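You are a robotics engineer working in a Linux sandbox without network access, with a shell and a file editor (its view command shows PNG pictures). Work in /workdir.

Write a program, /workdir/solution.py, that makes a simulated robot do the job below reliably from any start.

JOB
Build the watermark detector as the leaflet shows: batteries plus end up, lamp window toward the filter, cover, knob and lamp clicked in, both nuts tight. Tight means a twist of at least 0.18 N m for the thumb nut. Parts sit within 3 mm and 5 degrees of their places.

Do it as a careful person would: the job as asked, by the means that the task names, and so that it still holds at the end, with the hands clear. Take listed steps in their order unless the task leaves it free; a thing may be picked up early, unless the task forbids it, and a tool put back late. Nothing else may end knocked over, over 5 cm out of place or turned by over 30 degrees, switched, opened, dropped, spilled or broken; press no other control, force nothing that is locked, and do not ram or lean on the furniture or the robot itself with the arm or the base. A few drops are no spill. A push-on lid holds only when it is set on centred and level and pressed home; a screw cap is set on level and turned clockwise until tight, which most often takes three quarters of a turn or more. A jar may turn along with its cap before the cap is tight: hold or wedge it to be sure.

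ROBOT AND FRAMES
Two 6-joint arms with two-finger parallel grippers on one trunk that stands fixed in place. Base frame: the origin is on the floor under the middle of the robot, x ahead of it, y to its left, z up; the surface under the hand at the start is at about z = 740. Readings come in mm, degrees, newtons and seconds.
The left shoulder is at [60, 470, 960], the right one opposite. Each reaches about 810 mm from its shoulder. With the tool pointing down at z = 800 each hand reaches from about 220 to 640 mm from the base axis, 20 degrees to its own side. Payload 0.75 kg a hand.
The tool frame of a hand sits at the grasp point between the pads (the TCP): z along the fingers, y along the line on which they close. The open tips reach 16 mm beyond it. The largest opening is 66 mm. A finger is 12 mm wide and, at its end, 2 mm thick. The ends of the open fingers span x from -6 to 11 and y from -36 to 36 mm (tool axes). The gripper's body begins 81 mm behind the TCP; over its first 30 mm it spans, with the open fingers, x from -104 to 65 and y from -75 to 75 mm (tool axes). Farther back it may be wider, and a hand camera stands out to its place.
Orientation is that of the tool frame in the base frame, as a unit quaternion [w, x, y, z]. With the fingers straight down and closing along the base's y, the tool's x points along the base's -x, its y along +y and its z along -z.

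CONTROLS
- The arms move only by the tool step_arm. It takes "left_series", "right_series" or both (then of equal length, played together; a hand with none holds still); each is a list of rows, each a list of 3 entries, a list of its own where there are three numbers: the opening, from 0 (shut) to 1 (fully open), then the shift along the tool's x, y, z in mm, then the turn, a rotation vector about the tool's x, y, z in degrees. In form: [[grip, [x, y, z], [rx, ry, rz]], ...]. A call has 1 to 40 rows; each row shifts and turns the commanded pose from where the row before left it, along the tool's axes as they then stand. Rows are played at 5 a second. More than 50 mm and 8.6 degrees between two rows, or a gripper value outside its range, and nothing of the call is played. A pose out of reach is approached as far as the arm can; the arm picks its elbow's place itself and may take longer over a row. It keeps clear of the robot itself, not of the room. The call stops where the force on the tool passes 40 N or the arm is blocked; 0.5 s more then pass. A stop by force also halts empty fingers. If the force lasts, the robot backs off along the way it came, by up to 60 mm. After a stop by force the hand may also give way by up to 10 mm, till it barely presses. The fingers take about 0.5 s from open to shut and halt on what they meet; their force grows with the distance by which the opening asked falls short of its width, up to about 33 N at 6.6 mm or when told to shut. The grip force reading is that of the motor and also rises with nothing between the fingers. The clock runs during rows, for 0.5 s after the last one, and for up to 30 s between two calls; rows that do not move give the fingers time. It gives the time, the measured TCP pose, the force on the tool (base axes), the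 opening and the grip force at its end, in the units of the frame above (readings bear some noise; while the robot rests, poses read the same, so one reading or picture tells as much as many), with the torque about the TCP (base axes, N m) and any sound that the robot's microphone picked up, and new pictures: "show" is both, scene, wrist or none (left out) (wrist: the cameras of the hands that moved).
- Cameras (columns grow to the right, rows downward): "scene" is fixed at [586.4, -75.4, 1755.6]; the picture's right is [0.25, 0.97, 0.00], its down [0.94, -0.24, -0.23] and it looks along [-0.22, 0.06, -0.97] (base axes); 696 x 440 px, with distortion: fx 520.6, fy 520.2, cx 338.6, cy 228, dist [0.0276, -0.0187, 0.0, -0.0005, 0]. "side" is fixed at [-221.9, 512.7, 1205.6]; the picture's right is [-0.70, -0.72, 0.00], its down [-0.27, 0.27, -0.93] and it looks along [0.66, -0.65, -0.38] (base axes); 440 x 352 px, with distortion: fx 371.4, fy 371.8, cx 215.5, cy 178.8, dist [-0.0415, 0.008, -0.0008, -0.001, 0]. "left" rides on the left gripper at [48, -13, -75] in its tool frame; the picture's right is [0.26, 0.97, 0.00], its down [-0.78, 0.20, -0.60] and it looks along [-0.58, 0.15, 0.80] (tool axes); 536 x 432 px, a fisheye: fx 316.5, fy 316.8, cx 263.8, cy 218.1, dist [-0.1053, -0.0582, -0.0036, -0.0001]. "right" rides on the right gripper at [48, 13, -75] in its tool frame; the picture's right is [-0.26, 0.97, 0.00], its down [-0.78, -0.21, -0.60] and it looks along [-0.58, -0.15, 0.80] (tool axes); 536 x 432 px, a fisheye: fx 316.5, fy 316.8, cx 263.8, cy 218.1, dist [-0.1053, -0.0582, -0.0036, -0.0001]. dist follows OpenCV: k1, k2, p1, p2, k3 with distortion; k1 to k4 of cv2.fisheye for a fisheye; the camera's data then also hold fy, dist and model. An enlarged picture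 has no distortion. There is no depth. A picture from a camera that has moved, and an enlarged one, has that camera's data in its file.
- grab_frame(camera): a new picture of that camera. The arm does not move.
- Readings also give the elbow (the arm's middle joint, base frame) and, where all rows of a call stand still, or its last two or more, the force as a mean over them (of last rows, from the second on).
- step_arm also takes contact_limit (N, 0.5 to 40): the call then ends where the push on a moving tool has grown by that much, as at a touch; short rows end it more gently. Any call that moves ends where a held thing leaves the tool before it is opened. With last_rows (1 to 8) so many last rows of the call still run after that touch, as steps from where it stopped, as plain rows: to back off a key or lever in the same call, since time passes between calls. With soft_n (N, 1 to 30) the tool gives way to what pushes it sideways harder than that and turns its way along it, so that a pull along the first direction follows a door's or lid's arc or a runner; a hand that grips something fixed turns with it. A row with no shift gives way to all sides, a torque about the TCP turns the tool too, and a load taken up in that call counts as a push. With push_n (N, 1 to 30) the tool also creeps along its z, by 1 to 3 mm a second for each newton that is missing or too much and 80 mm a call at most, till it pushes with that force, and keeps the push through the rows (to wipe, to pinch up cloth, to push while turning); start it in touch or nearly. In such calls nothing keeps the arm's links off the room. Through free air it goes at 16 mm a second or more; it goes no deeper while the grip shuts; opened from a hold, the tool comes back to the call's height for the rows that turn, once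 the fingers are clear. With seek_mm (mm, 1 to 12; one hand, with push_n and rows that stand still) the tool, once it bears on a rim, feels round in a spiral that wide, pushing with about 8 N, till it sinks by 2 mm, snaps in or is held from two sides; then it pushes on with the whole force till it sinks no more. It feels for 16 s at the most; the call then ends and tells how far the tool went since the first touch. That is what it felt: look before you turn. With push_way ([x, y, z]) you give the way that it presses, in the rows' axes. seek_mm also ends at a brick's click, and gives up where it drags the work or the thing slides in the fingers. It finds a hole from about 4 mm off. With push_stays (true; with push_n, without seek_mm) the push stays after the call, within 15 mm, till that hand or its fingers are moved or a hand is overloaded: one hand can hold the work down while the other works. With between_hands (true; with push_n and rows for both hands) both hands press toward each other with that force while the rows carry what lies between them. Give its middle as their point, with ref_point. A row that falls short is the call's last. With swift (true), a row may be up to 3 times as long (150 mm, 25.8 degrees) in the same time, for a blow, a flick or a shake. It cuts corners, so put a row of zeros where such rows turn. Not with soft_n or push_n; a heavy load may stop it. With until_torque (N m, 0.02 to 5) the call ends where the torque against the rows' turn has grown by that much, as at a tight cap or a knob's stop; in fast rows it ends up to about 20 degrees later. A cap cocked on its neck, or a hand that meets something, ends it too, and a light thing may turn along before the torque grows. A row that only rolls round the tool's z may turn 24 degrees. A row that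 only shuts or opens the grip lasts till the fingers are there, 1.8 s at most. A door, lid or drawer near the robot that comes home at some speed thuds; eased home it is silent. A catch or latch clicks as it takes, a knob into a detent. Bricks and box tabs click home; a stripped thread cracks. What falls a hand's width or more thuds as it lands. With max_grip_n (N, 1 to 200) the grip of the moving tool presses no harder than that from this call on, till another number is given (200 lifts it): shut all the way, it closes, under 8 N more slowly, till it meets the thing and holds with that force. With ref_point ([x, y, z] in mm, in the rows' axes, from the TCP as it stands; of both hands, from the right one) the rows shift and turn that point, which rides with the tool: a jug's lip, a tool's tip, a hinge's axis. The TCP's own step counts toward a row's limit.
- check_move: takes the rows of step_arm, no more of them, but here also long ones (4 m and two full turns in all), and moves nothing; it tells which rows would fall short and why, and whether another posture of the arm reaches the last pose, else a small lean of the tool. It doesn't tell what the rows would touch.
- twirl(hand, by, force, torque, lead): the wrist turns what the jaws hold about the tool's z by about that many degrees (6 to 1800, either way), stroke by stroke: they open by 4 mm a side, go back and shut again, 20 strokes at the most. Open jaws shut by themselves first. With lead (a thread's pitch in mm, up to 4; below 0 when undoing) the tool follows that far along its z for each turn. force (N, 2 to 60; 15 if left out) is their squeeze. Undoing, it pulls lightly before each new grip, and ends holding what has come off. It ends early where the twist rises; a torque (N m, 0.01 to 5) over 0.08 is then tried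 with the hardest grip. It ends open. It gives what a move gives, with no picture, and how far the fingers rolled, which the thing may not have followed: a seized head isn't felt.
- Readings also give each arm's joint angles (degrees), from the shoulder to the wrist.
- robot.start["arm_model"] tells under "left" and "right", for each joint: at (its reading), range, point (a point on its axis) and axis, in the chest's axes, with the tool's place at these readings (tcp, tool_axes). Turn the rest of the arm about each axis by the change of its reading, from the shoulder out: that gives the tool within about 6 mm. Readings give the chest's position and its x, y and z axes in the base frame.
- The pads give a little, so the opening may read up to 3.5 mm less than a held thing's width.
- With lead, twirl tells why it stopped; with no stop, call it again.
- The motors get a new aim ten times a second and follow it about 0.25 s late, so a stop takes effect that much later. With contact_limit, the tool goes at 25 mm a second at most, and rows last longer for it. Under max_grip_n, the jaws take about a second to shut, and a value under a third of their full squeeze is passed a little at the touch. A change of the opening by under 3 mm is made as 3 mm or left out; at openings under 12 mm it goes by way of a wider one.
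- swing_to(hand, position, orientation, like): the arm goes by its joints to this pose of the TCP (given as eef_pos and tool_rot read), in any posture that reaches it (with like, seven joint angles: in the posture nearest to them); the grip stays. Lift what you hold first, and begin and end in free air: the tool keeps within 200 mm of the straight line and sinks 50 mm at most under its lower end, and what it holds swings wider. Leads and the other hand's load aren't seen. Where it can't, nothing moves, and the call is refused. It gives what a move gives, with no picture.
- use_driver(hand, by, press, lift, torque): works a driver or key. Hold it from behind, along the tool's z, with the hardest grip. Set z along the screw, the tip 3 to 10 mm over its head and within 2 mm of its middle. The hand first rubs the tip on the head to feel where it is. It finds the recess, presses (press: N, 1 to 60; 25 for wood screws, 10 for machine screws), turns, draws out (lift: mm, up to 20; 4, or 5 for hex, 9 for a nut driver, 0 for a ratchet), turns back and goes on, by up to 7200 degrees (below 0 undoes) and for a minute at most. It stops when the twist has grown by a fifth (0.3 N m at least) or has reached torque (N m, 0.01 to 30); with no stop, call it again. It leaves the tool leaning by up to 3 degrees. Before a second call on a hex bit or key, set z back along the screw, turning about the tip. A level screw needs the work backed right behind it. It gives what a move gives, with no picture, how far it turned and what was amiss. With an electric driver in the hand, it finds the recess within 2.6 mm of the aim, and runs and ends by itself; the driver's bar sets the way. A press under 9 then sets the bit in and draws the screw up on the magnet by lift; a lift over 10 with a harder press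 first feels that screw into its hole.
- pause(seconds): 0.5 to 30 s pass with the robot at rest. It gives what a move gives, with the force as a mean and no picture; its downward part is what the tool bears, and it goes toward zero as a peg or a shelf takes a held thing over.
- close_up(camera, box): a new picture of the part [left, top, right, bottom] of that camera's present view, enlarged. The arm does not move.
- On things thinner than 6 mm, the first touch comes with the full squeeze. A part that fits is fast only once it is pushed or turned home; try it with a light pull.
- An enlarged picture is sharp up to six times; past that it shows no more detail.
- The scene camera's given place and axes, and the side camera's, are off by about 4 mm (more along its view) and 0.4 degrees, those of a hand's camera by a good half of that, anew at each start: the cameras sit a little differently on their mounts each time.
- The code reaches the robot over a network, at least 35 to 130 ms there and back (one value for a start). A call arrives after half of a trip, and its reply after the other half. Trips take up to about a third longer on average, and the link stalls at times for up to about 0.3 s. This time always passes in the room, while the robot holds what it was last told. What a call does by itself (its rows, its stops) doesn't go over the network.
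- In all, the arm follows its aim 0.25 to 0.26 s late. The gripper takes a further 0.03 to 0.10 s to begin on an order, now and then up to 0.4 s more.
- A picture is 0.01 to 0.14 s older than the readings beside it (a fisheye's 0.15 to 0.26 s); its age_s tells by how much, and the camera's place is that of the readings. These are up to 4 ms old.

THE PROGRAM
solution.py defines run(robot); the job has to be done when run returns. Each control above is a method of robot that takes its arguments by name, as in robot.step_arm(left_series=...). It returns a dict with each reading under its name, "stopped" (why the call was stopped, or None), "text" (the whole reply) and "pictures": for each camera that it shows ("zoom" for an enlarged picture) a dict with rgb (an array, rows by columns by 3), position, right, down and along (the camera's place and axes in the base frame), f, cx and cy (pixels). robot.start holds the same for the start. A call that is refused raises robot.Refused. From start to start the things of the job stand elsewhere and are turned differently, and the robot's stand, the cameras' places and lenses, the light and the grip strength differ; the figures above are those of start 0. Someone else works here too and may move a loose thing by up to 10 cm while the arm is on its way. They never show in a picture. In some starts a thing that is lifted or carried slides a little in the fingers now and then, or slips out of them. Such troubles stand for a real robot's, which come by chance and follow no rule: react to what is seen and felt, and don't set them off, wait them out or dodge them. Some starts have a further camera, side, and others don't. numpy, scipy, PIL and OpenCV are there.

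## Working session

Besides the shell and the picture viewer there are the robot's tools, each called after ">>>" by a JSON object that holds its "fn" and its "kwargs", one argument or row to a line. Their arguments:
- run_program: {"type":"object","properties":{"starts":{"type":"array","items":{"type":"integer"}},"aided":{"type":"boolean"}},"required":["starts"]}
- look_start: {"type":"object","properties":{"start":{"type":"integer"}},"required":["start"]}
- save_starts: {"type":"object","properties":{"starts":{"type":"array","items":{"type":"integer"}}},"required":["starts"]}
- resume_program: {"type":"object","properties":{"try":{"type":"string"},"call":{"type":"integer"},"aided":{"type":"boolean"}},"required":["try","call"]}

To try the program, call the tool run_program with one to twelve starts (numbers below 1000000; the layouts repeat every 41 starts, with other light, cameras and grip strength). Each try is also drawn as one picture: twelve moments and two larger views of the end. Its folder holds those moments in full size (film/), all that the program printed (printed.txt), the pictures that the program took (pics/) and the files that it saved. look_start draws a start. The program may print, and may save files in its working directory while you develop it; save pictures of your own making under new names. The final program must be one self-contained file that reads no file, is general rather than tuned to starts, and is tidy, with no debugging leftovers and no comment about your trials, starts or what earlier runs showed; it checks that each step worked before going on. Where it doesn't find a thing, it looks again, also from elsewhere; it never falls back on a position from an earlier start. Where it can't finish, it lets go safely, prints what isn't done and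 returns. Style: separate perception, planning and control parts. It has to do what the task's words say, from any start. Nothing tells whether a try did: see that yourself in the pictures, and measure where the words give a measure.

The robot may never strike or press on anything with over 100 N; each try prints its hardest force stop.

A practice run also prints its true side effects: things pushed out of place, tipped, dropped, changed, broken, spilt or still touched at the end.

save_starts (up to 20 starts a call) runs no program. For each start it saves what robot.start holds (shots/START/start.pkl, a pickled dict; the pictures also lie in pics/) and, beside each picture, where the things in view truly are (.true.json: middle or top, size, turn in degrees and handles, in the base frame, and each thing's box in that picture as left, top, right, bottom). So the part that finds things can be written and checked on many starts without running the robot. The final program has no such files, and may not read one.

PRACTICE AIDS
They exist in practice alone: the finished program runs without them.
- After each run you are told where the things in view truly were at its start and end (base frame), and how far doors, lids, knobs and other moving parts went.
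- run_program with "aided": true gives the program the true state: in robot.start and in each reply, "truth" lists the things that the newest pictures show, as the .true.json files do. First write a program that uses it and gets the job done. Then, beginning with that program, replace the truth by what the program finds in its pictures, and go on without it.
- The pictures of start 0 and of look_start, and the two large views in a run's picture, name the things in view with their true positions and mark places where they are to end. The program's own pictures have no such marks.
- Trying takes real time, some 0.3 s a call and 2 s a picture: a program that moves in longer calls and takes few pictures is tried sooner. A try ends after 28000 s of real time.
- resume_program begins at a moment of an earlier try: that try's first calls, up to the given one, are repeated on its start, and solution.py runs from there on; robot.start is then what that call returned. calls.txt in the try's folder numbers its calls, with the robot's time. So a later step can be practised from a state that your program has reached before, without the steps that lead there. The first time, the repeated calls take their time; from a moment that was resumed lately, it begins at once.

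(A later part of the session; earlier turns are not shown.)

```bash
cd /workdir && cat src/f_planning.py; cat dev/trace.py dev/lib.py dev/draw.py dev/build.py
```

```text
# ======================================================================================
# Planning: free space, grasps, routes of the parts and paths of the arms
# ======================================================================================

PARKED = {"left": shift(75, 220, 985) @ turn(z=-86) @ turn(y=180), "right": shift(75, -220, 985) @ turn(z=86) @ turn(y=180)}
TRUNK_FRONT, TRUNK_TOP = 170.0, 840.0
CLUTTER_HEIGHT = 30.0
PICK_ROOM, RELEASE_ROOM = 14.0, 7.0
EASY_REACH, UPRIGHT_REACH = 545.0, 575.0
PAD = np.array([3.5, 0.0, 10.0])


def box_skin(low, high, spacing):
    """Points on the faces of a box."""
    axes = [np.linspace(a, b, 2 + int((b - a) / spacing)) for a, b in zip(low, high)]
    points = np.array(list(itertools.product(*axes)))
    return points[((points == low) | (points == high)).any(axis=1)]


def finger_skin():
    """Points on both fingers when they are shut."""
    points = []
    for z in np.linspace(TIP, -78, 20):
        x0, x1, y0, y1 = [np.interp(-z, -FINGER_SECTIONS[:, 0], column) for column in FINGER_SECTIONS.T[1:]]
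        corners = np.array([(x, y + 0.01, z) for x, y in rectangle(x0, x1, y0, y1)])
        for start, end in zip(corners, np.roll(corners, 1, axis=0)):
            points += list(np.linspace(start, end, 1 + int(np.linalg.norm(end - start) / 6), endpoint=False))
    return np.r_[points, np.array(points) * [1, -1, 1]]


FINGER_SKIN = finger_skin()
BODY_SKIN = np.r_[box_skin((-36, -75, -120), (36, 75, -81), 14), box_skin((-112, -27, -150), (-36, 27, -92), 14),
                  box_skin((34, -28, -100), (65, 28, -66), 14), box_skin((-36, -36, -235), (36, 36, -120), 25)]


def opening_for(width, room):
    return min(FULL_GAP, width + room)


def reach_of(side, points):
    return np.linalg.norm(points[..., :2] - SHOULDER[side][:2], axis=-1)


class Obstacles:
    """Maps of the height of all that is in the way: a tight one for fingers, and a wide one."""

    def __init__(self, ground, placed):
        layers = []
        for kind, pose, margin in placed:
            blocks = [solid.corners for solid in kind.shape.solids]
            if kind is LEAFLET:
                blocks = [[(*corner, (y + 5) * LEAFLET_SLOPE) for corner in rectangle(-220, 220, y, 193)] for y in range(-4, 135, 5)]
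            layers += [(apply(pose, block), margin) for block in blocks]
        self.tight = np.zeros_like(ground)
        for corners, margin in sorted(layers, key=lambda layer: layer[0][:, 2].max()):
            fill(self.tight, (corners[:, None, :2] + ring(margin, 8)).reshape(-1, 2), corners[:, 2].max() + margin)
        self.tight = np.maximum(self.tight, ground)
        self.wide = cv2.dilate(self.tight, np.ones((15, 15))) + 5

    def admits(self, tool, gap):
        """Whether the hand has room at a pose, and so on its way straight down to there."""
        fingers = apply(tool, FINGER_SKIN + np.sign(FINGER_SKIN) * [0, gap / 2, 0])
        if (fingers[:, 2] < look_up(self.tight, fingers)).any():
            return False
        body = apply(tool, BODY_SKIN)
        return (body[:, 2] > look_up(self.wide, body)).all()

    def headroom(self, tool, gap, load):
        """How far the hand and the points of its load are above everything."""
        points = apply(tool, np.r_[FINGER_SKIN + np.sign(FINGER_SKIN) * [0, gap / 2, 0], BODY_SKIN, load])
        return (points[:, 2] - look_up(self.wide, points)).min()


@dataclass
class Grasp:
    """A pose of the tool in a thing's frame."""
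    tool: np.ndarray
    width: float
    cost: float


@functools.cache
def grasps_of(kind, askew=False):
    """The ways to take an upright thing; askew ones meet its faces at a slant, for the sake of reach."""
    handles = [(0, 0, yaw, kind.size[0]) for yaw in range(0, 180, 15)] if kind.is_round else \
        [(0, 0, 0, kind.size[1]), (0, 0, 90, kind.size[0]), *kind.handles]
    tilts = (0, 10, -10, 20, -20, 30, -30, 40, -40, 50) + (35, -35, 45, -45, 55, 60) * askew
    cants = (0, 9, -9, 16, -16)[:5 if askew and kind.size[2] > 25 else 1]
    skews = (0, 9, -9, 18, -18)[:5 if askew and not kind.is_round else 1]
    pad = PAD * [0.4 if kind is NUT else 1, 1, 1]
    grasps = []
    for (x, y, yaw, width), flip, tilt, cant, skew in itertools.product(handles, (0, 180), tilts, cants, skews):
        width += 0.5 * (abs(cant) + abs(skew))
        if width < FULL_GAP - 8:
            tool = upright(x, y, yaw + flip + skew, 0) @ turn(x=cant) @ turn(y=180 - tilt) @ shift(*-pad)
            tool[2, 3] += kind.grip_height - apply(tool, [(-0.8, 0, TIP), (9.2, 0, TIP)])[:, 2].min()
            cost = (tilt / 20) ** 2 + (abs(cant) + abs(skew)) / 5 + np.hypot(x, y) / 15 + max(0, width - 48) / 6
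            grasps.append(Grasp(tool, width, cost))
    return grasps


def strain(side, tool):
    """How awkward a pose is for an arm; infinite if it, or the air above it, is out of reach."""
    margin = min(joint_margin(side, tool), joint_margin(side, shift(z=45) @ tool))
    if margin < 3:
        return np.inf
    return (max(0, 14 - margin) / 8) ** 2 + (joint_angles(side, tool)[5] / 170) ** 4


class Planner:
    """Plans the moves of one thing, or of an empty hand, in the scene as it stands."""

    def __init__(self, scene, moved=None):
        self.scene = scene
        self.placed = [(thing.kind, thing.pose(), 1.0 if scene.case in thing.chain() else 4.0) for thing in scene.things
                       if moved not in thing.chain()]
        self.obstacles = Obstacles(scene.ground, self.placed)

    def cost(self, side, tool, gap):
        cost = strain(side, tool)
        return cost if cost < np.inf and self.obstacles.admits(tool, gap) else np.inf

    def picks(self, kind, pose, options=None):
        """(cost, side, grasp) for each way to take a thing, the best first."""
        if options is None:
            plain, askew = [[(grasp.cost, side, grasp) for grasp in grasps_of(kind, flag) for side in SIDES] for flag in (False, True)]
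            picks = self.picks(kind, pose, plain)
            return picks if picks and picks[0][0] < 4 else self.picks(kind, pose, askew)
        costed = [(cost + 0.5 * self.cost(side, pose @ grasp.tool, opening_for(grasp.width, PICK_ROOM)), side, grasp)
                  for cost, side, grasp in options]
        return sorted((pick for pick in costed if pick[0] < np.inf), key=lambda pick: pick[0])

    def entry(self, side, grasp, socket):
        """The cost of fitting a part held in a given way, and its seated pose in the case's frame."""
        if lean_of(grasp.tool) > (6 if socket.kind is NUT else 24) or np.hypot(*apply(grasp.tool, PAD)[:2]) > 14:
            return np.inf, None
        case, gap = self.scene.case.pose(), opening_for(grasp.width, RELEASE_ROOM)
        return min(((self.cost(side, case @ seat @ grasp.tool, gap), seat) for seat in socket.kind.twins(socket.at(socket.seat))),
                   key=lambda entry: entry[0])

    def fitting_grasps(self, socket):
        """(cost, side, grasp) for each way to hold a part in which it can be fitted."""
        costs, options = {}, []
        for grasp, side in itertools.product(grasps_of(socket.kind), SIDES):
            key = side, tuple(grasp.tool[2].round(3)) if socket.kind.is_round else id(grasp)
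            if key not in costs:
                costs[key] = 2 * grasp.cost + self.entry(side, grasp, socket)[0]
            if costs[key] < np.inf:
                options.append((costs[key], side, grasp))
        return options

    def free_places(self, radius, shunned=None):
        """Points of bare table with room for a thing, and how much room each has to spare."""
        bare = (self.scene.table > 0) & (self.obstacles.tight[::CELL, ::CELL] <= TABLE)
        if shunned is not None:
            bare &= shunned == 0
        spare = cv2.distanceTransform(bare.astype(np.uint8), cv2.DIST_L2, 5)[::6, ::6] * CELL - radius
        return np.argwhere(spare > 8) * 6 * CELL + MAP_CORNER, spare[spare > 8]

    def set_down(self, kind, side, grasp, fitting, shunned=None):
        """A pose on the table for a held part from which one of its fitting grasps can take it."""
        places, spare = self.free_places(min(kind.radius, 45), shunned)
        takers = {taker for _, taker, _ in fitting} or {side}
        farthest = UPRIGHT_REACH + 10 + HAND * np.sin(np.radians(lean_of(grasp.tool)))
        onward = np.min([reach_of(taker, places) for taker in takers], axis=0)
        rank = (onward - 490).clip(0) / 30 + (340 - onward).clip(0) / 30 + (40 - spare).clip(0) / 10
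        rank += (reach_of(side, places) - farthest + 70).clip(0) / 30 + np.linalg.norm(places - self.scene.case.pose()[:2, 3], axis=1) / 300
        rank[(reach_of(side, places) > farthest) | (onward > UPRIGHT_REACH + 50)] = np.inf
        best = np.inf, None
        for k in np.argsort(rank)[:120]:
            if rank[k] + 1 >= best[0]:
                break
            poses = [upright(*places[k], yaw, TABLE) for yaw in range(0, 360, 15)]
            costs = [self.cost(side, pose @ grasp.tool, opening_for(grasp.width, PICK_ROOM)) for pose in poses]
            for index in np.argsort(costs)[:1 if kind.is_round else 12]:
                if rank[k] + costs[index] < best[0]:
                    retakes = self.picks(kind, poses[index], [(cost - fitting[0][0], *rest) for cost, *rest in fitting[:48]]) if fitting else [[0]]
                    if retakes and rank[k] + costs[index] + retakes[0][0] < best[0]:
                        best = rank[k] + costs[index] + retakes[0][0], poses[index]
        return best[1]

    def route(self, part, socket, shunned=None):
        """(cost, side, grasp) of the next pick of a part: to its socket if that goes, else to the table."""
        fitting = sorted(self.fitting_grasps(socket), key=lambda option: option[0]) if socket else []
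        direct = self.picks(part.kind, part.pose(), fitting)
        if direct and direct[0][0] < fitting[0][0] + 4:
            return direct[0]
        tried = set()
        for cost, side, grasp in self.picks(part.kind, part.pose()):
            key = side, grasp.width, tuple(grasp.tool[2].round(3))
            if key not in tried and self.set_down(part.kind, side, grasp, fitting, shunned) is not None:
                return cost + 10, side, grasp
            tried.add(key)
        return direct[0] if direct else None

    def swept_by(self, pose, step):
        """The cells of the table over which the case passes on a step."""
        corners = apply(pose, np.c_[centred(CASE.size[0] + 30, CASE.size[1] + 30), np.zeros(4)])
        return fill(np.zeros_like(self.scene.table), np.r_[corners, corners + [*step, 0]], 1, CELL)

    def station(self, sockets):
        """The step that takes the case to where the arms reach some sockets, and the parts in its way."""
        scene, pose = self.scene, self.scene.case.pose()
        loose = scene.loose_parts()
        fixed = Obstacles(scene.ground, [place for place in self.placed if place[0] in (LEAFLET, STAND)])
        barred = (scene.table == 0) | (fixed.tight[::CELL, ::CELL] > TABLE)
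        barred &= self.swept_by(pose, (0, 0)) == 0
        options = []
        for step in itertools.product(range(-210, 61, 10), range(-210, 211, 10)):
            cost = 1.0 * any(step) + np.hypot(*step) / 50 + 2.0 * (np.hypot(*step) > 42)
            for socket in sockets:
                point = apply(pose, [socket.x, socket.y, 0]) + [*step, 0]
                parts = [part.middle() for part in loose if part.kind is socket.kind] or [point]
                cost += min(np.inf if reach_of(side, point) > UPRIGHT_REACH else
                            (max(0, reach_of(side, point) - EASY_REACH) / 30) ** 2
                            + (1 + (socket.kind is FILTER)) * np.mean(reach_of(side, np.array(parts)) > UPRIGHT_REACH + 25) for side in SIDES)
            options.append((cost, step))
        best = np.inf, None, []
        for cost, step in sorted(options):
            if cost >= best[0]:
                break
            swept = self.swept_by(pose, step) * any(step)
            in_way = [part for part in loose if look_up(swept, apply(part.pose(), skin_of(part.kind)), CELL).any()]
            if cost + 1.5 * len(in_way) < best[0] and not (barred & (swept > 0)).any():
                best = cost + 1.5 * len(in_way), np.array(step, float), in_way
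        return best[1:]

    def path(self, side, start, end, gap, load, clearance=16):
        """Tool poses that lead from one pose to another, over all that stands between them."""
        lifted = [shift(z=np.clip(clearance - self.obstacles.headroom(pose, gap, load), 0, 130)) @ pose for pose in (start, end)]
        for height, retreat in sorted(itertools.product(range(780, 1060, 15), (0, 50, 110)), key=sum):
            ends = []
            for pose in lifted:
                inward = unit(SHOULDER[side][:2] - pose[:2, 3]) * retreat * (reach_of(side, pose[:3, 3]) > 450)
                ends.append(shift(*inward, max(0, height - pose[2, 3])) @ pose)
            if min(joint_margin(side, pose) for pose in ends) > 0:
                stops = [joint_angles(side, pose) for pose in (lifted[0], *ends, lifted[1])]
                between = np.concatenate([np.linspace(a, b, 2 + int(abs(a - b).max() / 2)) for a, b in zip(stops, stops[1:])])
                if all(self.obstacles.headroom(tool_pose(side, q), gap, load) > clearance - 4 for q in between):
                    return [lifted[0], *ends, lifted[1], end]
        return None


@functools.cache
def skin_of(kind):
    width, depth, height = kind.size
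    return box_skin((-width / 2, -depth / 2, 0), (width / 2, depth / 2, height), 10)
# ---- dev instrumentation ----
import sys,os,time,pickle,traceback
exec(open('/workdir/dev/draw.py').read())
np.set_printoptions(suppress=True,linewidth=220,precision=2)
cv2.setNumThreads(1)
class Tr: calls=0; t=0; truth=[]; depth=0; looks=0; job=None; t0=time.time()
def log(*a): print('%4d %5.0fs'%(Tr.calls,Tr.t),' '*Tr.depth,*a,file=Tr.out)
def short(k): return k.name.split()[-1][:5]
class Spy:
    def __init__(s,r): s._r=r; s.start=r.start; s.Refused=r.Refused
    def __getattr__(s,n):
        f=getattr(s._r,n)
        def g(**k):
            try: r=f(**k)
            except s.Refused as e: log('REFUSED',n,e); raise
            Tr.calls+=1; Tr.t=r.get('time_s',Tr.t)
            if r.get('truth') and r['pictures']: Tr.truth=r['truth']
            odd=[l for l in r['text'].split('\n') if not l.startswith(('left_','right_','time_s','chest','left joints','right joints'))]
            if odd and n not in('grab_frame','close_up'): log('TEXT',n,' / '.join(odd)[:400])
            return r
        return g
def desc(a):
    if isinstance(a,Arm): return a.side
    if isinstance(a,(Thing,Socket)): return short(a.kind)
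    if isinstance(a,Grasp): return 'w%.0f lean%.0f'%(a.width,lean_of(a.tool))
    if isinstance(a,np.ndarray) and a.shape==(4,4): return str(a[:3,3].round())
    return '' if isinstance(a,(list,np.ndarray)) and np.size(a,0)>3 else str(a)[:30]
def traced(cls,name):
    f=getattr(cls,name)
    def g(s,*a,**k):
        log(name.upper(),*[desc(x) for x in a]); Tr.depth+=1
        try: return f(s,*a,**k)
        except Trouble as e:
            if not hasattr(e,'told'): log('TROUBLE',e); e.told=1
            raise
        finally: Tr.depth-=1
    setattr(cls,name,g)
for n in list(vars(Job)):
    if not n.startswith('_') and n not in('look','held','travel','park','open_sockets','check'): traced(Job,n)
_align=Tracker.align
def align(s,view,body,*a,**k):
    r=_align(s,view,body,*a,**k); Tr.shares.setdefault(body,[]).append(round(float(r),2)); return r
Tracker.align=align; Tr.shares={}
_look=Eyes.look
def look(s,hand,picture,focus=None,**k):
    Tr.shares={}; case=s.scene.case; c0=inverse(hand.pose())@case.pose(); f0=inverse(hand.pose())@focus.pose() if focus else None
    if os.path.exists('/workdir/dev/KEEP'): save('look%04d'%Tr.calls,(s.tracker,hand,focus,picture))
    r=_look(s,hand,picture,focus,**k); o='look %s fing%s case%s d%s'%(hand.side[0],Tr.shares.get(hand,''),Tr.shares.get(case,''),(inverse(hand.pose())@case.pose()-c0)[:3,3].round(1))
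    if focus and focus is not case:
        o+=' %s%s d%s'%(short(focus.kind),Tr.shares.get(focus,''),six_of(inverse(f0)@inverse(hand.pose())@focus.pose()).round(1))
        rel=inverse(case.pose())@focus.pose()
        if focus.parent and abs(rel[:2,3]).max()<100:
            o+=' incase%s lean%.1f yaw%.1f'%(rel[:3,3].round(1),lean_of(rel),wrap(yaw_of(rel),180))
            T=[x for x in Tr.truth if x['name']==focus.kind.name]; C=[x for x in Tr.truth if x['name']==CASE.name]
            if T and C:
                x=min(T,key=lambda x:np.linalg.norm(x['centre']-focus.middle())); o+=' TRUE%s z%s t%s'%(apply(inverse(true_pose(C[0])),x['centre'])[:2].round(1),x['foot_top_z'][0]-740,x['tilt'])
    log(o)
    v=View(picture,hand.camera); im=overlay(s.tracker,v,[t for t in s.scene.things if t is not focus]+[hand],1.5)
    if focus in s.scene.things: overlay(s.tracker,v,[focus],1.5,(255,0,255),im)
    cv2.putText(im,str(Tr.calls),(5,30),0,1,(0,255,255),2); cv2.imwrite('ov/%04d.jpg'%Tr.calls,im); return r
Eyes.look=look
_play=Arm.play
def play(s,commands,**k):
    q0=s.readings; c0=s.command
    try: return _play(s,commands,**k)
    finally: pickle.dump(dict(call=Tr.calls,side=s.side,q0=q0,c0=c0,cmds=np.array(commands),q=s.readings,c=s.command,head=s.heading,lag=s.lag(s.readings),F=s.force,who=[f.name for f in traceback.extract_stack()[:-1] if f.name!='g'][-4:],gap=s.gap),Tr.moves); Tr.moves.flush()
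Arm.play=play
_trim=Arm.trim
def trim(s,frame,goal,*a,**k):
    m=s.miss(frame,goal); c=Tr.calls; r=_trim(s,frame,goal,*a,**k); log('trim',m,'->',s.miss(frame,goal),'n',Tr.calls-c,'h %.1f'%(frame.pose()[2,3]-goal[2,3])); return r
Arm.trim=trim
_dip=Arm.dip
def dip(s,d,*a,**k):
    p=s.hand.pose(); F=s.force; r=_dip(s,d,*a,**k); log('dip %.1f'%d,'moved',(s.hand.pose()-p)[:3,3],'F',F,'->',s.force); return r
Arm.dip=dip
_sf=Arm.set_fingers
def sf(s,o,**k): _sf(s,o,**k); log('fingers %.0f -> %.1f'%(o,s.gap),'F',s.force)
Arm.set_fingers=sf
def _shared(): return [v for k,v in sorted(globals().items()) if isinstance(v,Kind)]+SOCKETS+[v.shape for k,v in sorted(globals().items()) if isinstance(v,Kind)]
class Pk(pickle.Pickler):
    def persistent_id(s,o):
        if isinstance(o,Spy): return 'robot'
        if isinstance(o,View): return 'none'
        if isinstance(o,type) and globals().get(o.__name__) is o: return 'g:'+o.__name__
        if isinstance(o,Kind): return 'k:'+o.name
        if isinstance(o,Socket): return 's:%d'%SOCKETS.index(o)
        if isinstance(o,Shape):
            for k in globals().values():
                if isinstance(k,Kind) and k.shape is o: return 'h:'+k.name
class Un(pickle.Unpickler):
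    def persistent_load(s,i):
        if i=='robot': return Tr.robot
        if i=='none': return None
        if i[0]=='g': return globals()[i[2:]]
        if i[0]=='s': return SOCKETS[int(i[2:])]
        k=[k for k in globals().values() if isinstance(k,Kind) and k.name==i[2:]][0]
        return k if i[0]=='k' else k.shape
import gzip
def save(name,o):
    with gzip.open('st/'+name+'.pkl','wb',1) as f: Pk(f).dump(o)
def load(path): return Un(gzip.open(path)).load()
def checkpoint(cls,name):
    f=getattr(cls,name)
    def g(s,*a,**k): save('%04d_%s'%(Tr.calls,name),(s,a)); return f(s,*a,**k)
    setattr(cls,name,g)
for n in ('fit','enter','lower','make_room','screw','press_home'):
    if hasattr(Job,n): checkpoint(Job,n)
_run=run
def run(robot):
    Tr.out=open('out.txt','w',1); Tr.moves=open('moves.pkl','wb'); os.makedirs('ov',exist_ok=True); os.makedirs('st',exist_ok=True); Tr.robot=Spy(robot)
    try: (globals().get('experiment') or _run)(Tr.robot)
    except Exception: log(traceback.format_exc()); print('EXC',traceback.format_exc()[-300:])
    log('END real %.0f cpu %.0f'%(time.time()-Tr.t0,time.process_time()))
import glob,sys,pickle,time,os
sys.path.insert(0,'/workdir/dev')
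for _f in sorted(glob.glob('/workdir/src/*.py')): exec(compile(open(_f).read(),_f,'exec'))
from montage import montage
from truth import truth
np.set_printoptions(suppress=True,linewidth=200,precision=2)
exec(open('/workdir/dev/draw.py').read())
KINDS={k.name:k for k in (CASE,BATTERY,KNOB,COVER,ANVIL,CARRIER,BLOCK,FILTER,LAMP,BRIDGE,NUT,STAND)}
def true_pose(x): return upright(x['centre'][0],x['centre'][1],x['yaw'],x['foot_top_z'][0])
def overlay(tr,view,bodies,scale=2,col=(0,255,0),im=None):
    if im is None: im=cv2.resize(view.image.clip(0,255).astype(np.uint8)[...,::-1],None,fx=scale,fy=scale,interpolation=cv2.INTER_CUBIC)
    for b in bodies:
        p,_=tr.visible_edges(view,b)
        if len(p):
            for u,v in view.project(apply(b.pose(),p)): cv2.circle(im,(int(((u+.5)*scale-.5)*16),int(((v+.5)*scale-.5)*16)),12,col,-1,cv2.LINE_AA,4)
    return im
"""build.py [extra dev files...] : concatenates src/*.py (+extras) into solution.py"""
import glob,sys
def source(extra=()):
    return '\n\n'.join(open(f).read().rstrip('\n')+'\n' for f in sorted(glob.glob('/workdir/src/*.py'))+list(extra))
if __name__=='__main__':
    s=source(sys.argv[1:]); compile(s,'solution.py','exec'); open('/workdir/solution.py','w').write(s); print(len(s.splitlines()),'lines')
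```

```bash
cd /workdir; ls runs runs/012*; ls runs/012*/st | head -80
```

```text
runs:
003_start1
004_start9
005_start0
006_start0
006_start11
006_start4
007_start0
007_start41
008_start0
008_start82
009_start0
010_start0
010_start123
011_start43
011_start45
011_start50
011_start51
011_start56
011_start67
011_start76
011_start78
012_start0

runs/012_start0:
calls.txt
film
film.png
moves.pkl
out.txt
ov
pics
printed.txt
solution.py
st
0026_make_room.pkl
0043_lower.pkl
0060_lower.pkl
0081_fit.pkl
0093_enter.pkl
0131_lower.pkl
0138_fit.pkl
0149_enter.pkl
0159_lower.pkl
0166_fit.pkl
0177_enter.pkl
0187_lower.pkl
look0015.pkl
look0017.pkl
look0019.pkl
look0022.pkl
look0024.pkl
look0026.pkl
look0028.pkl
look0031.pkl
look0041.pkl
look0043.pkl
look0049.pkl
look0051.pkl
look0054.pkl
look0058.pkl
look0060.pkl
look0066.pkl
look0068.pkl
look0071.pkl
look0081.pkl
look0084.pkl
look0087.pkl
look0093.pkl
look0095.pkl
look0097.pkl
look0108.pkl
look0110.pkl
look0112.pkl
look0123.pkl
look0125.pkl
look0127.pkl
look0131.pkl
look0135.pkl
look0138.pkl
look0140.pkl
look0143.pkl
look0149.pkl
look0151.pkl
look0153.pkl
look0159.pkl
look0163.pkl
look0166.pkl
look0168.pkl
look0171.pkl
look0177.pkl
look0179.pkl
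look0181.pkl
look0187.pkl
look0191.pkl
look0194.pkl
```

```bash
cd /workdir && cut -c1-230 runs/012_start0/out.txt | sed -n 1,200p
```

```text
   0     0s  BEGIN
  13     4s   CALIBRATE left
  15    13s    look l fing[0.97] case[0.92] d[ 8.8 -3.9  2.6]
  17    17s    look l fing[0.97] case[0.96] d[-0.  -0.6 -2.1]
  19    22s    look l fing[0.97] case[0.91] d[ 1.8  0.4 -0.1]
  19    22s   CALIBRATE right
  22    29s    look r fing[0.92] case[0.94] d[19.  -9.3  6.3]
  24    32s    look r fing[0.97] case[0.93] d[ 1.  -0.6 -0. ]
  26    37s    look r fing[0.96] case[0.9] d[ 0.8  1.3 -0.5]
  26    37s  MAKE_ROOM
  26    37s   PICK right nut w27 lean0
  26    37s    GRIP right nut w27 lean0
  28    42s     look r fing[0.98] case[0.95] d[ 0.9 -1.4 -0.7] nut[0.95] d[ 0.5 -1.1 -0.3 -0.4 -0.4 -2.6]
  31    45s     look r fing[0.99] case[1.0] d[-0.7  0.2 -0.2] nut[0.94] d[ 0.1  0.4  0.   0.1 -0.2  0.4]
  33    47s     trim [ 5.17 -4.57  0.49] -> [-0.67 -0.16 -0.49] n 2 h 2.9
  34    48s     dip 2.9 moved [-1.21 -1.98 -2.86] F [-0.3  0.2 -0.3] -> [-1.6 -3.2  1.2]
  38    51s     trim [ 0.03  0.92 -0.5 ] -> [-0.41 -0.17 -0.46] n 4 h -1.5
  39    52s     fingers 0 -> 25.4 F [-1.7 -2.8  0.5]
  41    54s    look r fing case[0.94] d[0.3 0.2 0. ] nut[0.92] d[ 1.  -0.9  0.6  0.3 -1.4  0. ]
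  41    54s   SET_DOWN right nut [ 452. -184.  740.]
  43    58s    look r fing case[1.0] d[-1.5  1.  -2.3] nut[0.92] d[-0.  -0.1  0.1  0.1 -0.3  0. ]
  43    58s    LOWER right nut [ 452. -184.  740.]
  46    63s    RELEASE right nut None 14.0
  47    64s     fingers 41 -> 41.3 F [ 0.2  1.2 13. ]
  49    66s    look r fing[0.88] case[1.0] d[ 0.3  0.3 -0.6] nut[0.94] d[-0.5  0.1  0.2  0.   0.2  0.2]
  49    66s   PICK right carri w44 lean0
  49    66s    GRIP right carri w44 lean0
  51    71s     look r fing[0.98] case[1.0] d[ 1.6 -0.8  0.4] carri[0.98] d[-1.9 -0.3 -1.6 -0.5  0.1 -0.3]
  54    75s     look r fing[0.99] case[1.0] d[ 0.2 -0.6 -1.1] carri[0.84] d[-0.3 -0.1  0.7 -0.1  0.1 -0.2]
  55    76s     trim [ 1.3  -0.89 -0.23] -> [-0.02 -0.63 -0.44] n 1 h -0.7
  56    77s     fingers 0 -> 43.3 F [1.6 0.8 5. ]
  58    79s    look r fing case[1.0] d[-0.2  0.2  0.9] carri[0.87] d[-0.4 -0.2 -0.2 -0.1 -0.3  0.3]
  58    79s   SET_DOWN right carri [ 548. -328.  740.]
  60    85s    look r fing case[0.0, 0.0] d[-0.6  0.3 -1.1] carri[0.84] d[-0.1  0.   0.2  0.   0.5 -0.1]
  60    85s    LOWER right carri [ 548. -328.  740.]
  63    90s    RELEASE right carri None 14.0
  64    91s     fingers 59 -> 58.9 F [-6.2  0.8 12.1]
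  66    93s    look r fing[0.92] case[0.0, 0.0] d[ 0.1  0.2 -1.2] carri[0.91] d[-0.2  0.2  1.2 -0.   0.   0.2]
  66    93s   SLIDE_CASE [-80.   0.]
  66    93s    GRIP right case w17 lean10
  68    96s     look r fing[0.97] case[0.94] d[1.2 1.4 0.5]
  71   101s     look r fing[0.89] case[0.93] d[ 0.2 -0.7 -0.3]
  74   104s     trim [ 0.91 -1.63  0.38] -> [ 0.28 -0.17  0.08] n 3 h -0.0
  75   105s     dip 0.0 moved [0.13 0.04 0.09] F [-5.1 -6.4  1.1] -> [-2.3 -5.3  0.3]
  75   105s     trim [ 0.16 -0.19  0.07] -> [ 0.16 -0.19  0.07] n 0 h 0.1
  76   106s     fingers 0 -> 16.8 F [-5.5 -6.   5. ]
  79   112s    fingers 31 -> 30.8 F [ 0.1 -0.7 -0.7]
  81   115s    look r fing[0.97] case[0.95] d[-0.3  0.8  0.5]
  81   115s  FIT batte
  81   115s   FETCH batte
  81   115s    PICK left batte w26 lean0
  81   115s     GRIP left batte w26 lean0
  84   124s      look l fing[0.99] case[0.0, 0.0] d[-0.8 -0.4 -0.7] batte[0.88] d[ 0.  -0.9 -0.5  0.1  0.3  0.4]
  87   128s      look l fing[0.96] case[0.0, 0.0] d[-0.   0.1  0.5] batte[0.97] d[ 0.1 -0.  -0.1  0.1 -0.1  0. ]
  90   131s      trim [ 0.95  3.41 -0.43] -> [-0.55  0.25 -0.23] n 3 h -3.4
  91   133s      fingers 0 -> 24.6 F [ 4.6 -2.1  6.8]
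  93   135s     look l fing case[0.0, 0.0] d[-0.1  0.1 -0.2] batte[0.96] d[-0.1 -0.   0.8 -0.3 -0.   0. ]
  93   135s   ENTER left batte batte [-66.  36.  10.]
  95   138s    look l fing case[0.97] d[-0.2 -0.  -0.7] batte[0.94] d[ 0.   0.1 -0.2  0.2  0.2  0. ] incase[-62.7  32.3  51.7] lean0.9 yaw75.0 TRUE[-62.9  32.2] z53.0 t1
  97   140s    look l fing case[1.0] d[0.2 0.7 0.6] batte[0.94] d[-0.2  0.1  0.   0.1  0.2  0.1] incase[-65.8  33.5  34.3] lean0.6 yaw75.0 TRUE[-65.9  33.3] z35.0 t1
 105   146s    trim [ 3.42 -0.89  0.04] -> [1.15 1.26 0.18] n 8 h 2.3
 106   147s    dip 6.3 moved [ 0.05  1.77 -3.09] F [-1.5  0.7 -0.3] -> [-2.4  2.5  0.8]
 107   148s    dip 5.2 moved [-0.02  0.11 -1.3 ] F [-2.4  2.5  0.8] -> [-0.2  0.9  1.4]
 108   148s    look l fing case[0.99] d[-0.1 -0.1 -0.4] batte[0.97] d[-0.2  0.1  0.   0.1  0.2  0.1] incase[-66.8  35.3  27.5] lean0.4 yaw74.9 TRUE[-66.8  35.4] z29.0 t0
 110   150s    look l fing case[1.0] d[ 0.  -0.4 -0.1] batte[0.96] d[ 0.3 -0.2 -0.  -0.2 -0.3  0.1] incase[-66.8  34.4  42.2] lean0.1 yaw74.8 TRUE[-66.8  34.4] z44.0 t0
 112   152s    look l fing case[1.0] d[ 0.1  0.3 -0.1] batte[0.96] d[-0.  -0.   0.  -0.  -0.   0.1] incase[-66.   35.4  36.2] lean0.1 yaw74.8 TRUE[-65.8  35.3] z38.0 t0
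 120   158s    trim [ 1.86 -1.58  0.16] -> [-0.1  -0.37  0.07] n 8 h 1.5
 121   159s    dip 5.5 moved [ 0.67 -0.77 -2.38] F [-3.2  3.4 -0.3] -> [-2.9  3.7  0.7]
 122   160s    dip 5.1 moved [ 0.01 -0.21  0.02] F [-2.9  3.7  0.7] -> [-4.9  5.7  2.7]
 123   160s    look l fing case[0.98] d[-0.2 -0.  -0. ] batte[0.97] d[-0.4  0.2  0.1  0.2  0.4  0. ] incase[-65.3  36.9  29.1] lean0.2 yaw74.9 TRUE[-64.7  37.3] z31.0 t1
 125   162s    look l fing case[0.97] d[-0.1 -0.1  0.1] batte[0.95] d[ 0.4 -0.1 -0.1 -0.1 -0.4 -0. ] incase[-62.5  36.   45.5] lean1.1 yaw74.9 TRUE[-62.8  35.2] z47.0 t1
 127   164s    look l fing case[0.99] d[-0.   0.2 -0.2] batte[0.96] d[ 0. -0. -0. -0. -0. -0.] incase[-64.6  35.9  34.6] lean0.5 yaw74.8 TRUE[-64.8  35.3] z36.0 t1
 129   166s    trim [1.02 0.2  0.16] -> [ 0.29 -0.08  0.26] n 2 h 3.6
 130   167s    dip 7.6 moved [-0.09  0.99 -7.13] F [-3.   4.6  0.5] -> [-3.   3.6 -0.5]
 131   167s    look l fing case[0.99] d[-0.   0.1  0.1] batte[0.95] d[-0.2  0.1  0.   0.1  0.2  0.2] incase[-66.6  36.   26.6] lean0.3 yaw74.9 TRUE[-66.8  36.4] z28.0 t0
 131   167s   LOWER left batte [410.  41. 751.]
 135   171s   look l fing case[0.98] d[0.2 0.3 0.3] batte[0.98] d[ 0.   0.5 -0.   0.9  0.2 -0.1] incase[-65.3  36.5  15.8] lean0.7 yaw74.3 TRUE[-64.8  36.3] z18.0 t0
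 135   171s   RELEASE left batte case 7.0
 136   173s    fingers 34 -> 33.5 F [ 1.6 -3.2  1. ]
 138   175s   look l fing[0.98] case[0.99] d[-0.3 -1.3 -0.2] batte[0.91] d[-0.3 -1.   0.5 -0.6 -0.9 -0.1] incase[-65.2  36.8  16.4] lean1.0 yaw74.3 TRUE[-64.8  36.3] z18.0 t0
 138   175s  FIT batte
 138   175s   FETCH batte
 138   175s    PICK left batte w26 lean0
 138   175s     GRIP left batte w26 lean0
 140   179s      look l fing[0.97] case[0.94] d[-0.4  0.5  1. ] batte[0.92] d[ 1.   0.7 -1.3  0.  -0.1 -0.3]
 143   182s      look l fing[0.97] case[0.97] d[ 0.4  1.  -1. ] batte[0.98] d[ 0.7  0.7  0.8  0.1 -0.1  1.6]
 145   184s      trim [1.38 0.17 1.8 ] -> [-0.15  0.13 -0.08] n 2 h -0.7
 146   185s      dip 0.0 moved [-0.09 -0.02 -0.13] F [-0.6  2.8  1.5] -> [-1.7  3.   0.5]
 146   185s      trim [-0.08  0.18 -0.08] -> [-0.08  0.18 -0.08] n 0 h -0.8
 147   186s      fingers 0 -> 24.6 F [ 1.4 -1.5  6.9]
 149   188s     look l fing case[0.98] d[ 0.1 -0.7  0.1] batte[1.0] d[ 0.   0.2 -0.3 -0.   0.1 -0. ] incase[-19.  -97.1  29.6] lean0.2 yaw-89.1 TRUE[-20.4 -97.3] z32.0 t0
 149   188s   ENTER left batte batte [-66.   6.  10.]
 151   193s    look l fing case[0.94] d[ 0.2 -1.1 -0.4] batte[0.88] d[ 0.2 -0.1 -0.6  0.1  0.7  0. ] incase[-67.    5.9  49.1] lean0.9 yaw-15.4 TRUE[-66.8   6.3] z51.0 t0
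 153   195s    look l fing case[0.93] d[ 0.2  0.2 -0.1] batte[0.86] d[-0.9  0.6 -0.1  0.7  1.2 -0.1] incase[-65.7   4.7  31. ] lean1.5 yaw-14.8 TRUE[-65.9   5.3] z33.0 t1
 157   198s    trim [ 1.52  0.1  -0.15] -> [-0.26 -0.1   0.18] n 4 h 0.2
 158   199s    dip 4.2 moved [-1.09 -0.01 -5.05] F [-1.8  3.9  0.4] -> [-0.7 -1.3  0.8]
 159   199s    look l fing case[0.94] d[-0.1 -0.2 -0.4] batte[0.82] d[-0.1 -0.   0.2 -0.1  0.  -0. ] incase[-66.4   4.9  25.1] lean0.9 yaw-15.2 TRUE[-66.9   5.3] z27.0 t1
 159   199s   LOWER left batte [380.  40. 752.]
 163   204s   look l fing case[0.92] d[-0.2  0.3  0.1] batte[0.85] d[ 0.1  0.6 -0.1  1.5  0.2  0.3] incase[-65.1   6.8  15.3] lean1.3 yaw-15.0 TRUE[-64.8   7.3] z18.0 t1
 163   204s   RELEASE left batte case 7.0
 164   206s    fingers 34 -> 33.5 F [-0.9  0.7  0.4]
 166   208s   look l fing[0.97] case[0.95] d[ 0.4 -0.4 -0.2] batte[0.81] d[ 0.   0.2 -1.8  0.5  0.6  0. ] incase[-65.6   6.9  13.5] lean2.1 yaw-15.0 TRUE[-65.8   7.3] z18.0 t0
 166   208s  FIT knob
 166   208s   FETCH knob
 166   208s    PICK left knob w22 lean0
 166   208s     GRIP left knob w22 lean0
 168   212s      look l fing[0.99] case[1.0] d[-0.9  0.6  1.4] knob[0.98] d[ 1.   0.3 -0.3  0.3 -0.1 -1.8]
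 171   216s      look l fing[0.99] case[0.96] d[-0.5  0.4 -0.6] knob[0.96] d[ 0.3  0.1  0.1 -0.1  0.1  1.4]
 174   218s      trim [ 2.44 -0.38  2.02] -> [-0.2   0.21  0.14] n 3 h -0.8
 175   220s      fingers 0 -> 21.1 F [-1.4  2.3  2.3]
 177   222s     look l fing case[1.0] d[-0.1 -0.4  0.3] knob[0.97] d[-0.6  0.7  0.3  0.   1.5 -0. ]
 177   222s   ENTER left knob knob [-66. -38.  30.]
 179   224s    look l fing case[0.96] d[ 1.4  0.8 -0.1] knob[0.95] d[-0.1 -0.   0.1 -0.3  0.5 -0. ] incase[-66.8 -36.4  64.9] lean0.6 yaw75.6 TRUE[-67.3 -35.7] z66.0 t2
 181   226s    look l fing case[0.97] d[ 0.2 -0.1  0.2] knob[0.97] d[-0.1  0.   0.   0.1  0.2 -0. ] incase[-67.6 -38.2  44.9] lean0.2 yaw75.3 TRUE[-67.4 -38.7] z46.0 t2
 185   230s    trim [ 0.77 -2.45 -0.32] -> [-0.25 -0.08  0.07] n 4 h 1.8
 186   231s    dip 5.8 moved [-1.03  0.64 -5.35] F [-1.   2.4  0.6] -> [-0.7  2.5  1.3]
 187   231s    look l fing case[0.94] d[-0.   0.4 -0.2] knob[0.97] d[-0.   0.  -0.   0.1  0.1 -0. ] incase[-66.2 -38.9  38.2] lean0.4 yaw75.0 TRUE[-66.4 -38.7] z39.0 t2
 187   231s   LOWER left knob [336.  39. 771.]
 188   232s    TEXT step_arm heard: snap
 191   234s   look l fing case[0.96] d[ 0.1  0.2 -0. ] knob[0.97] d[ 0.1 -0.1 -0.3  0.5  0.4  0.1] incase[-66.  -38.3  30. ] lean0.6 yaw75.1 TRUE[-66.4 -37.7] z32.0 t1
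 191   234s   RELEASE left knob case 7.0
 192   237s    fingers 30 -> 30.0 F [-0.4  0.2  0.1]
 194   238s   look l fing[0.98] case[0.94] d[-0.3 -0.8 -0.2] knob[1.0] d[-0.  -0.6 -0.2  0.7  0.5  0.1] incase[-66.  -37.8  29.6] lean1.5 yaw75.1 TRUE[-66.3 -36.7] z32.0 t0
 194   238s  END real 346 cpu 21
```

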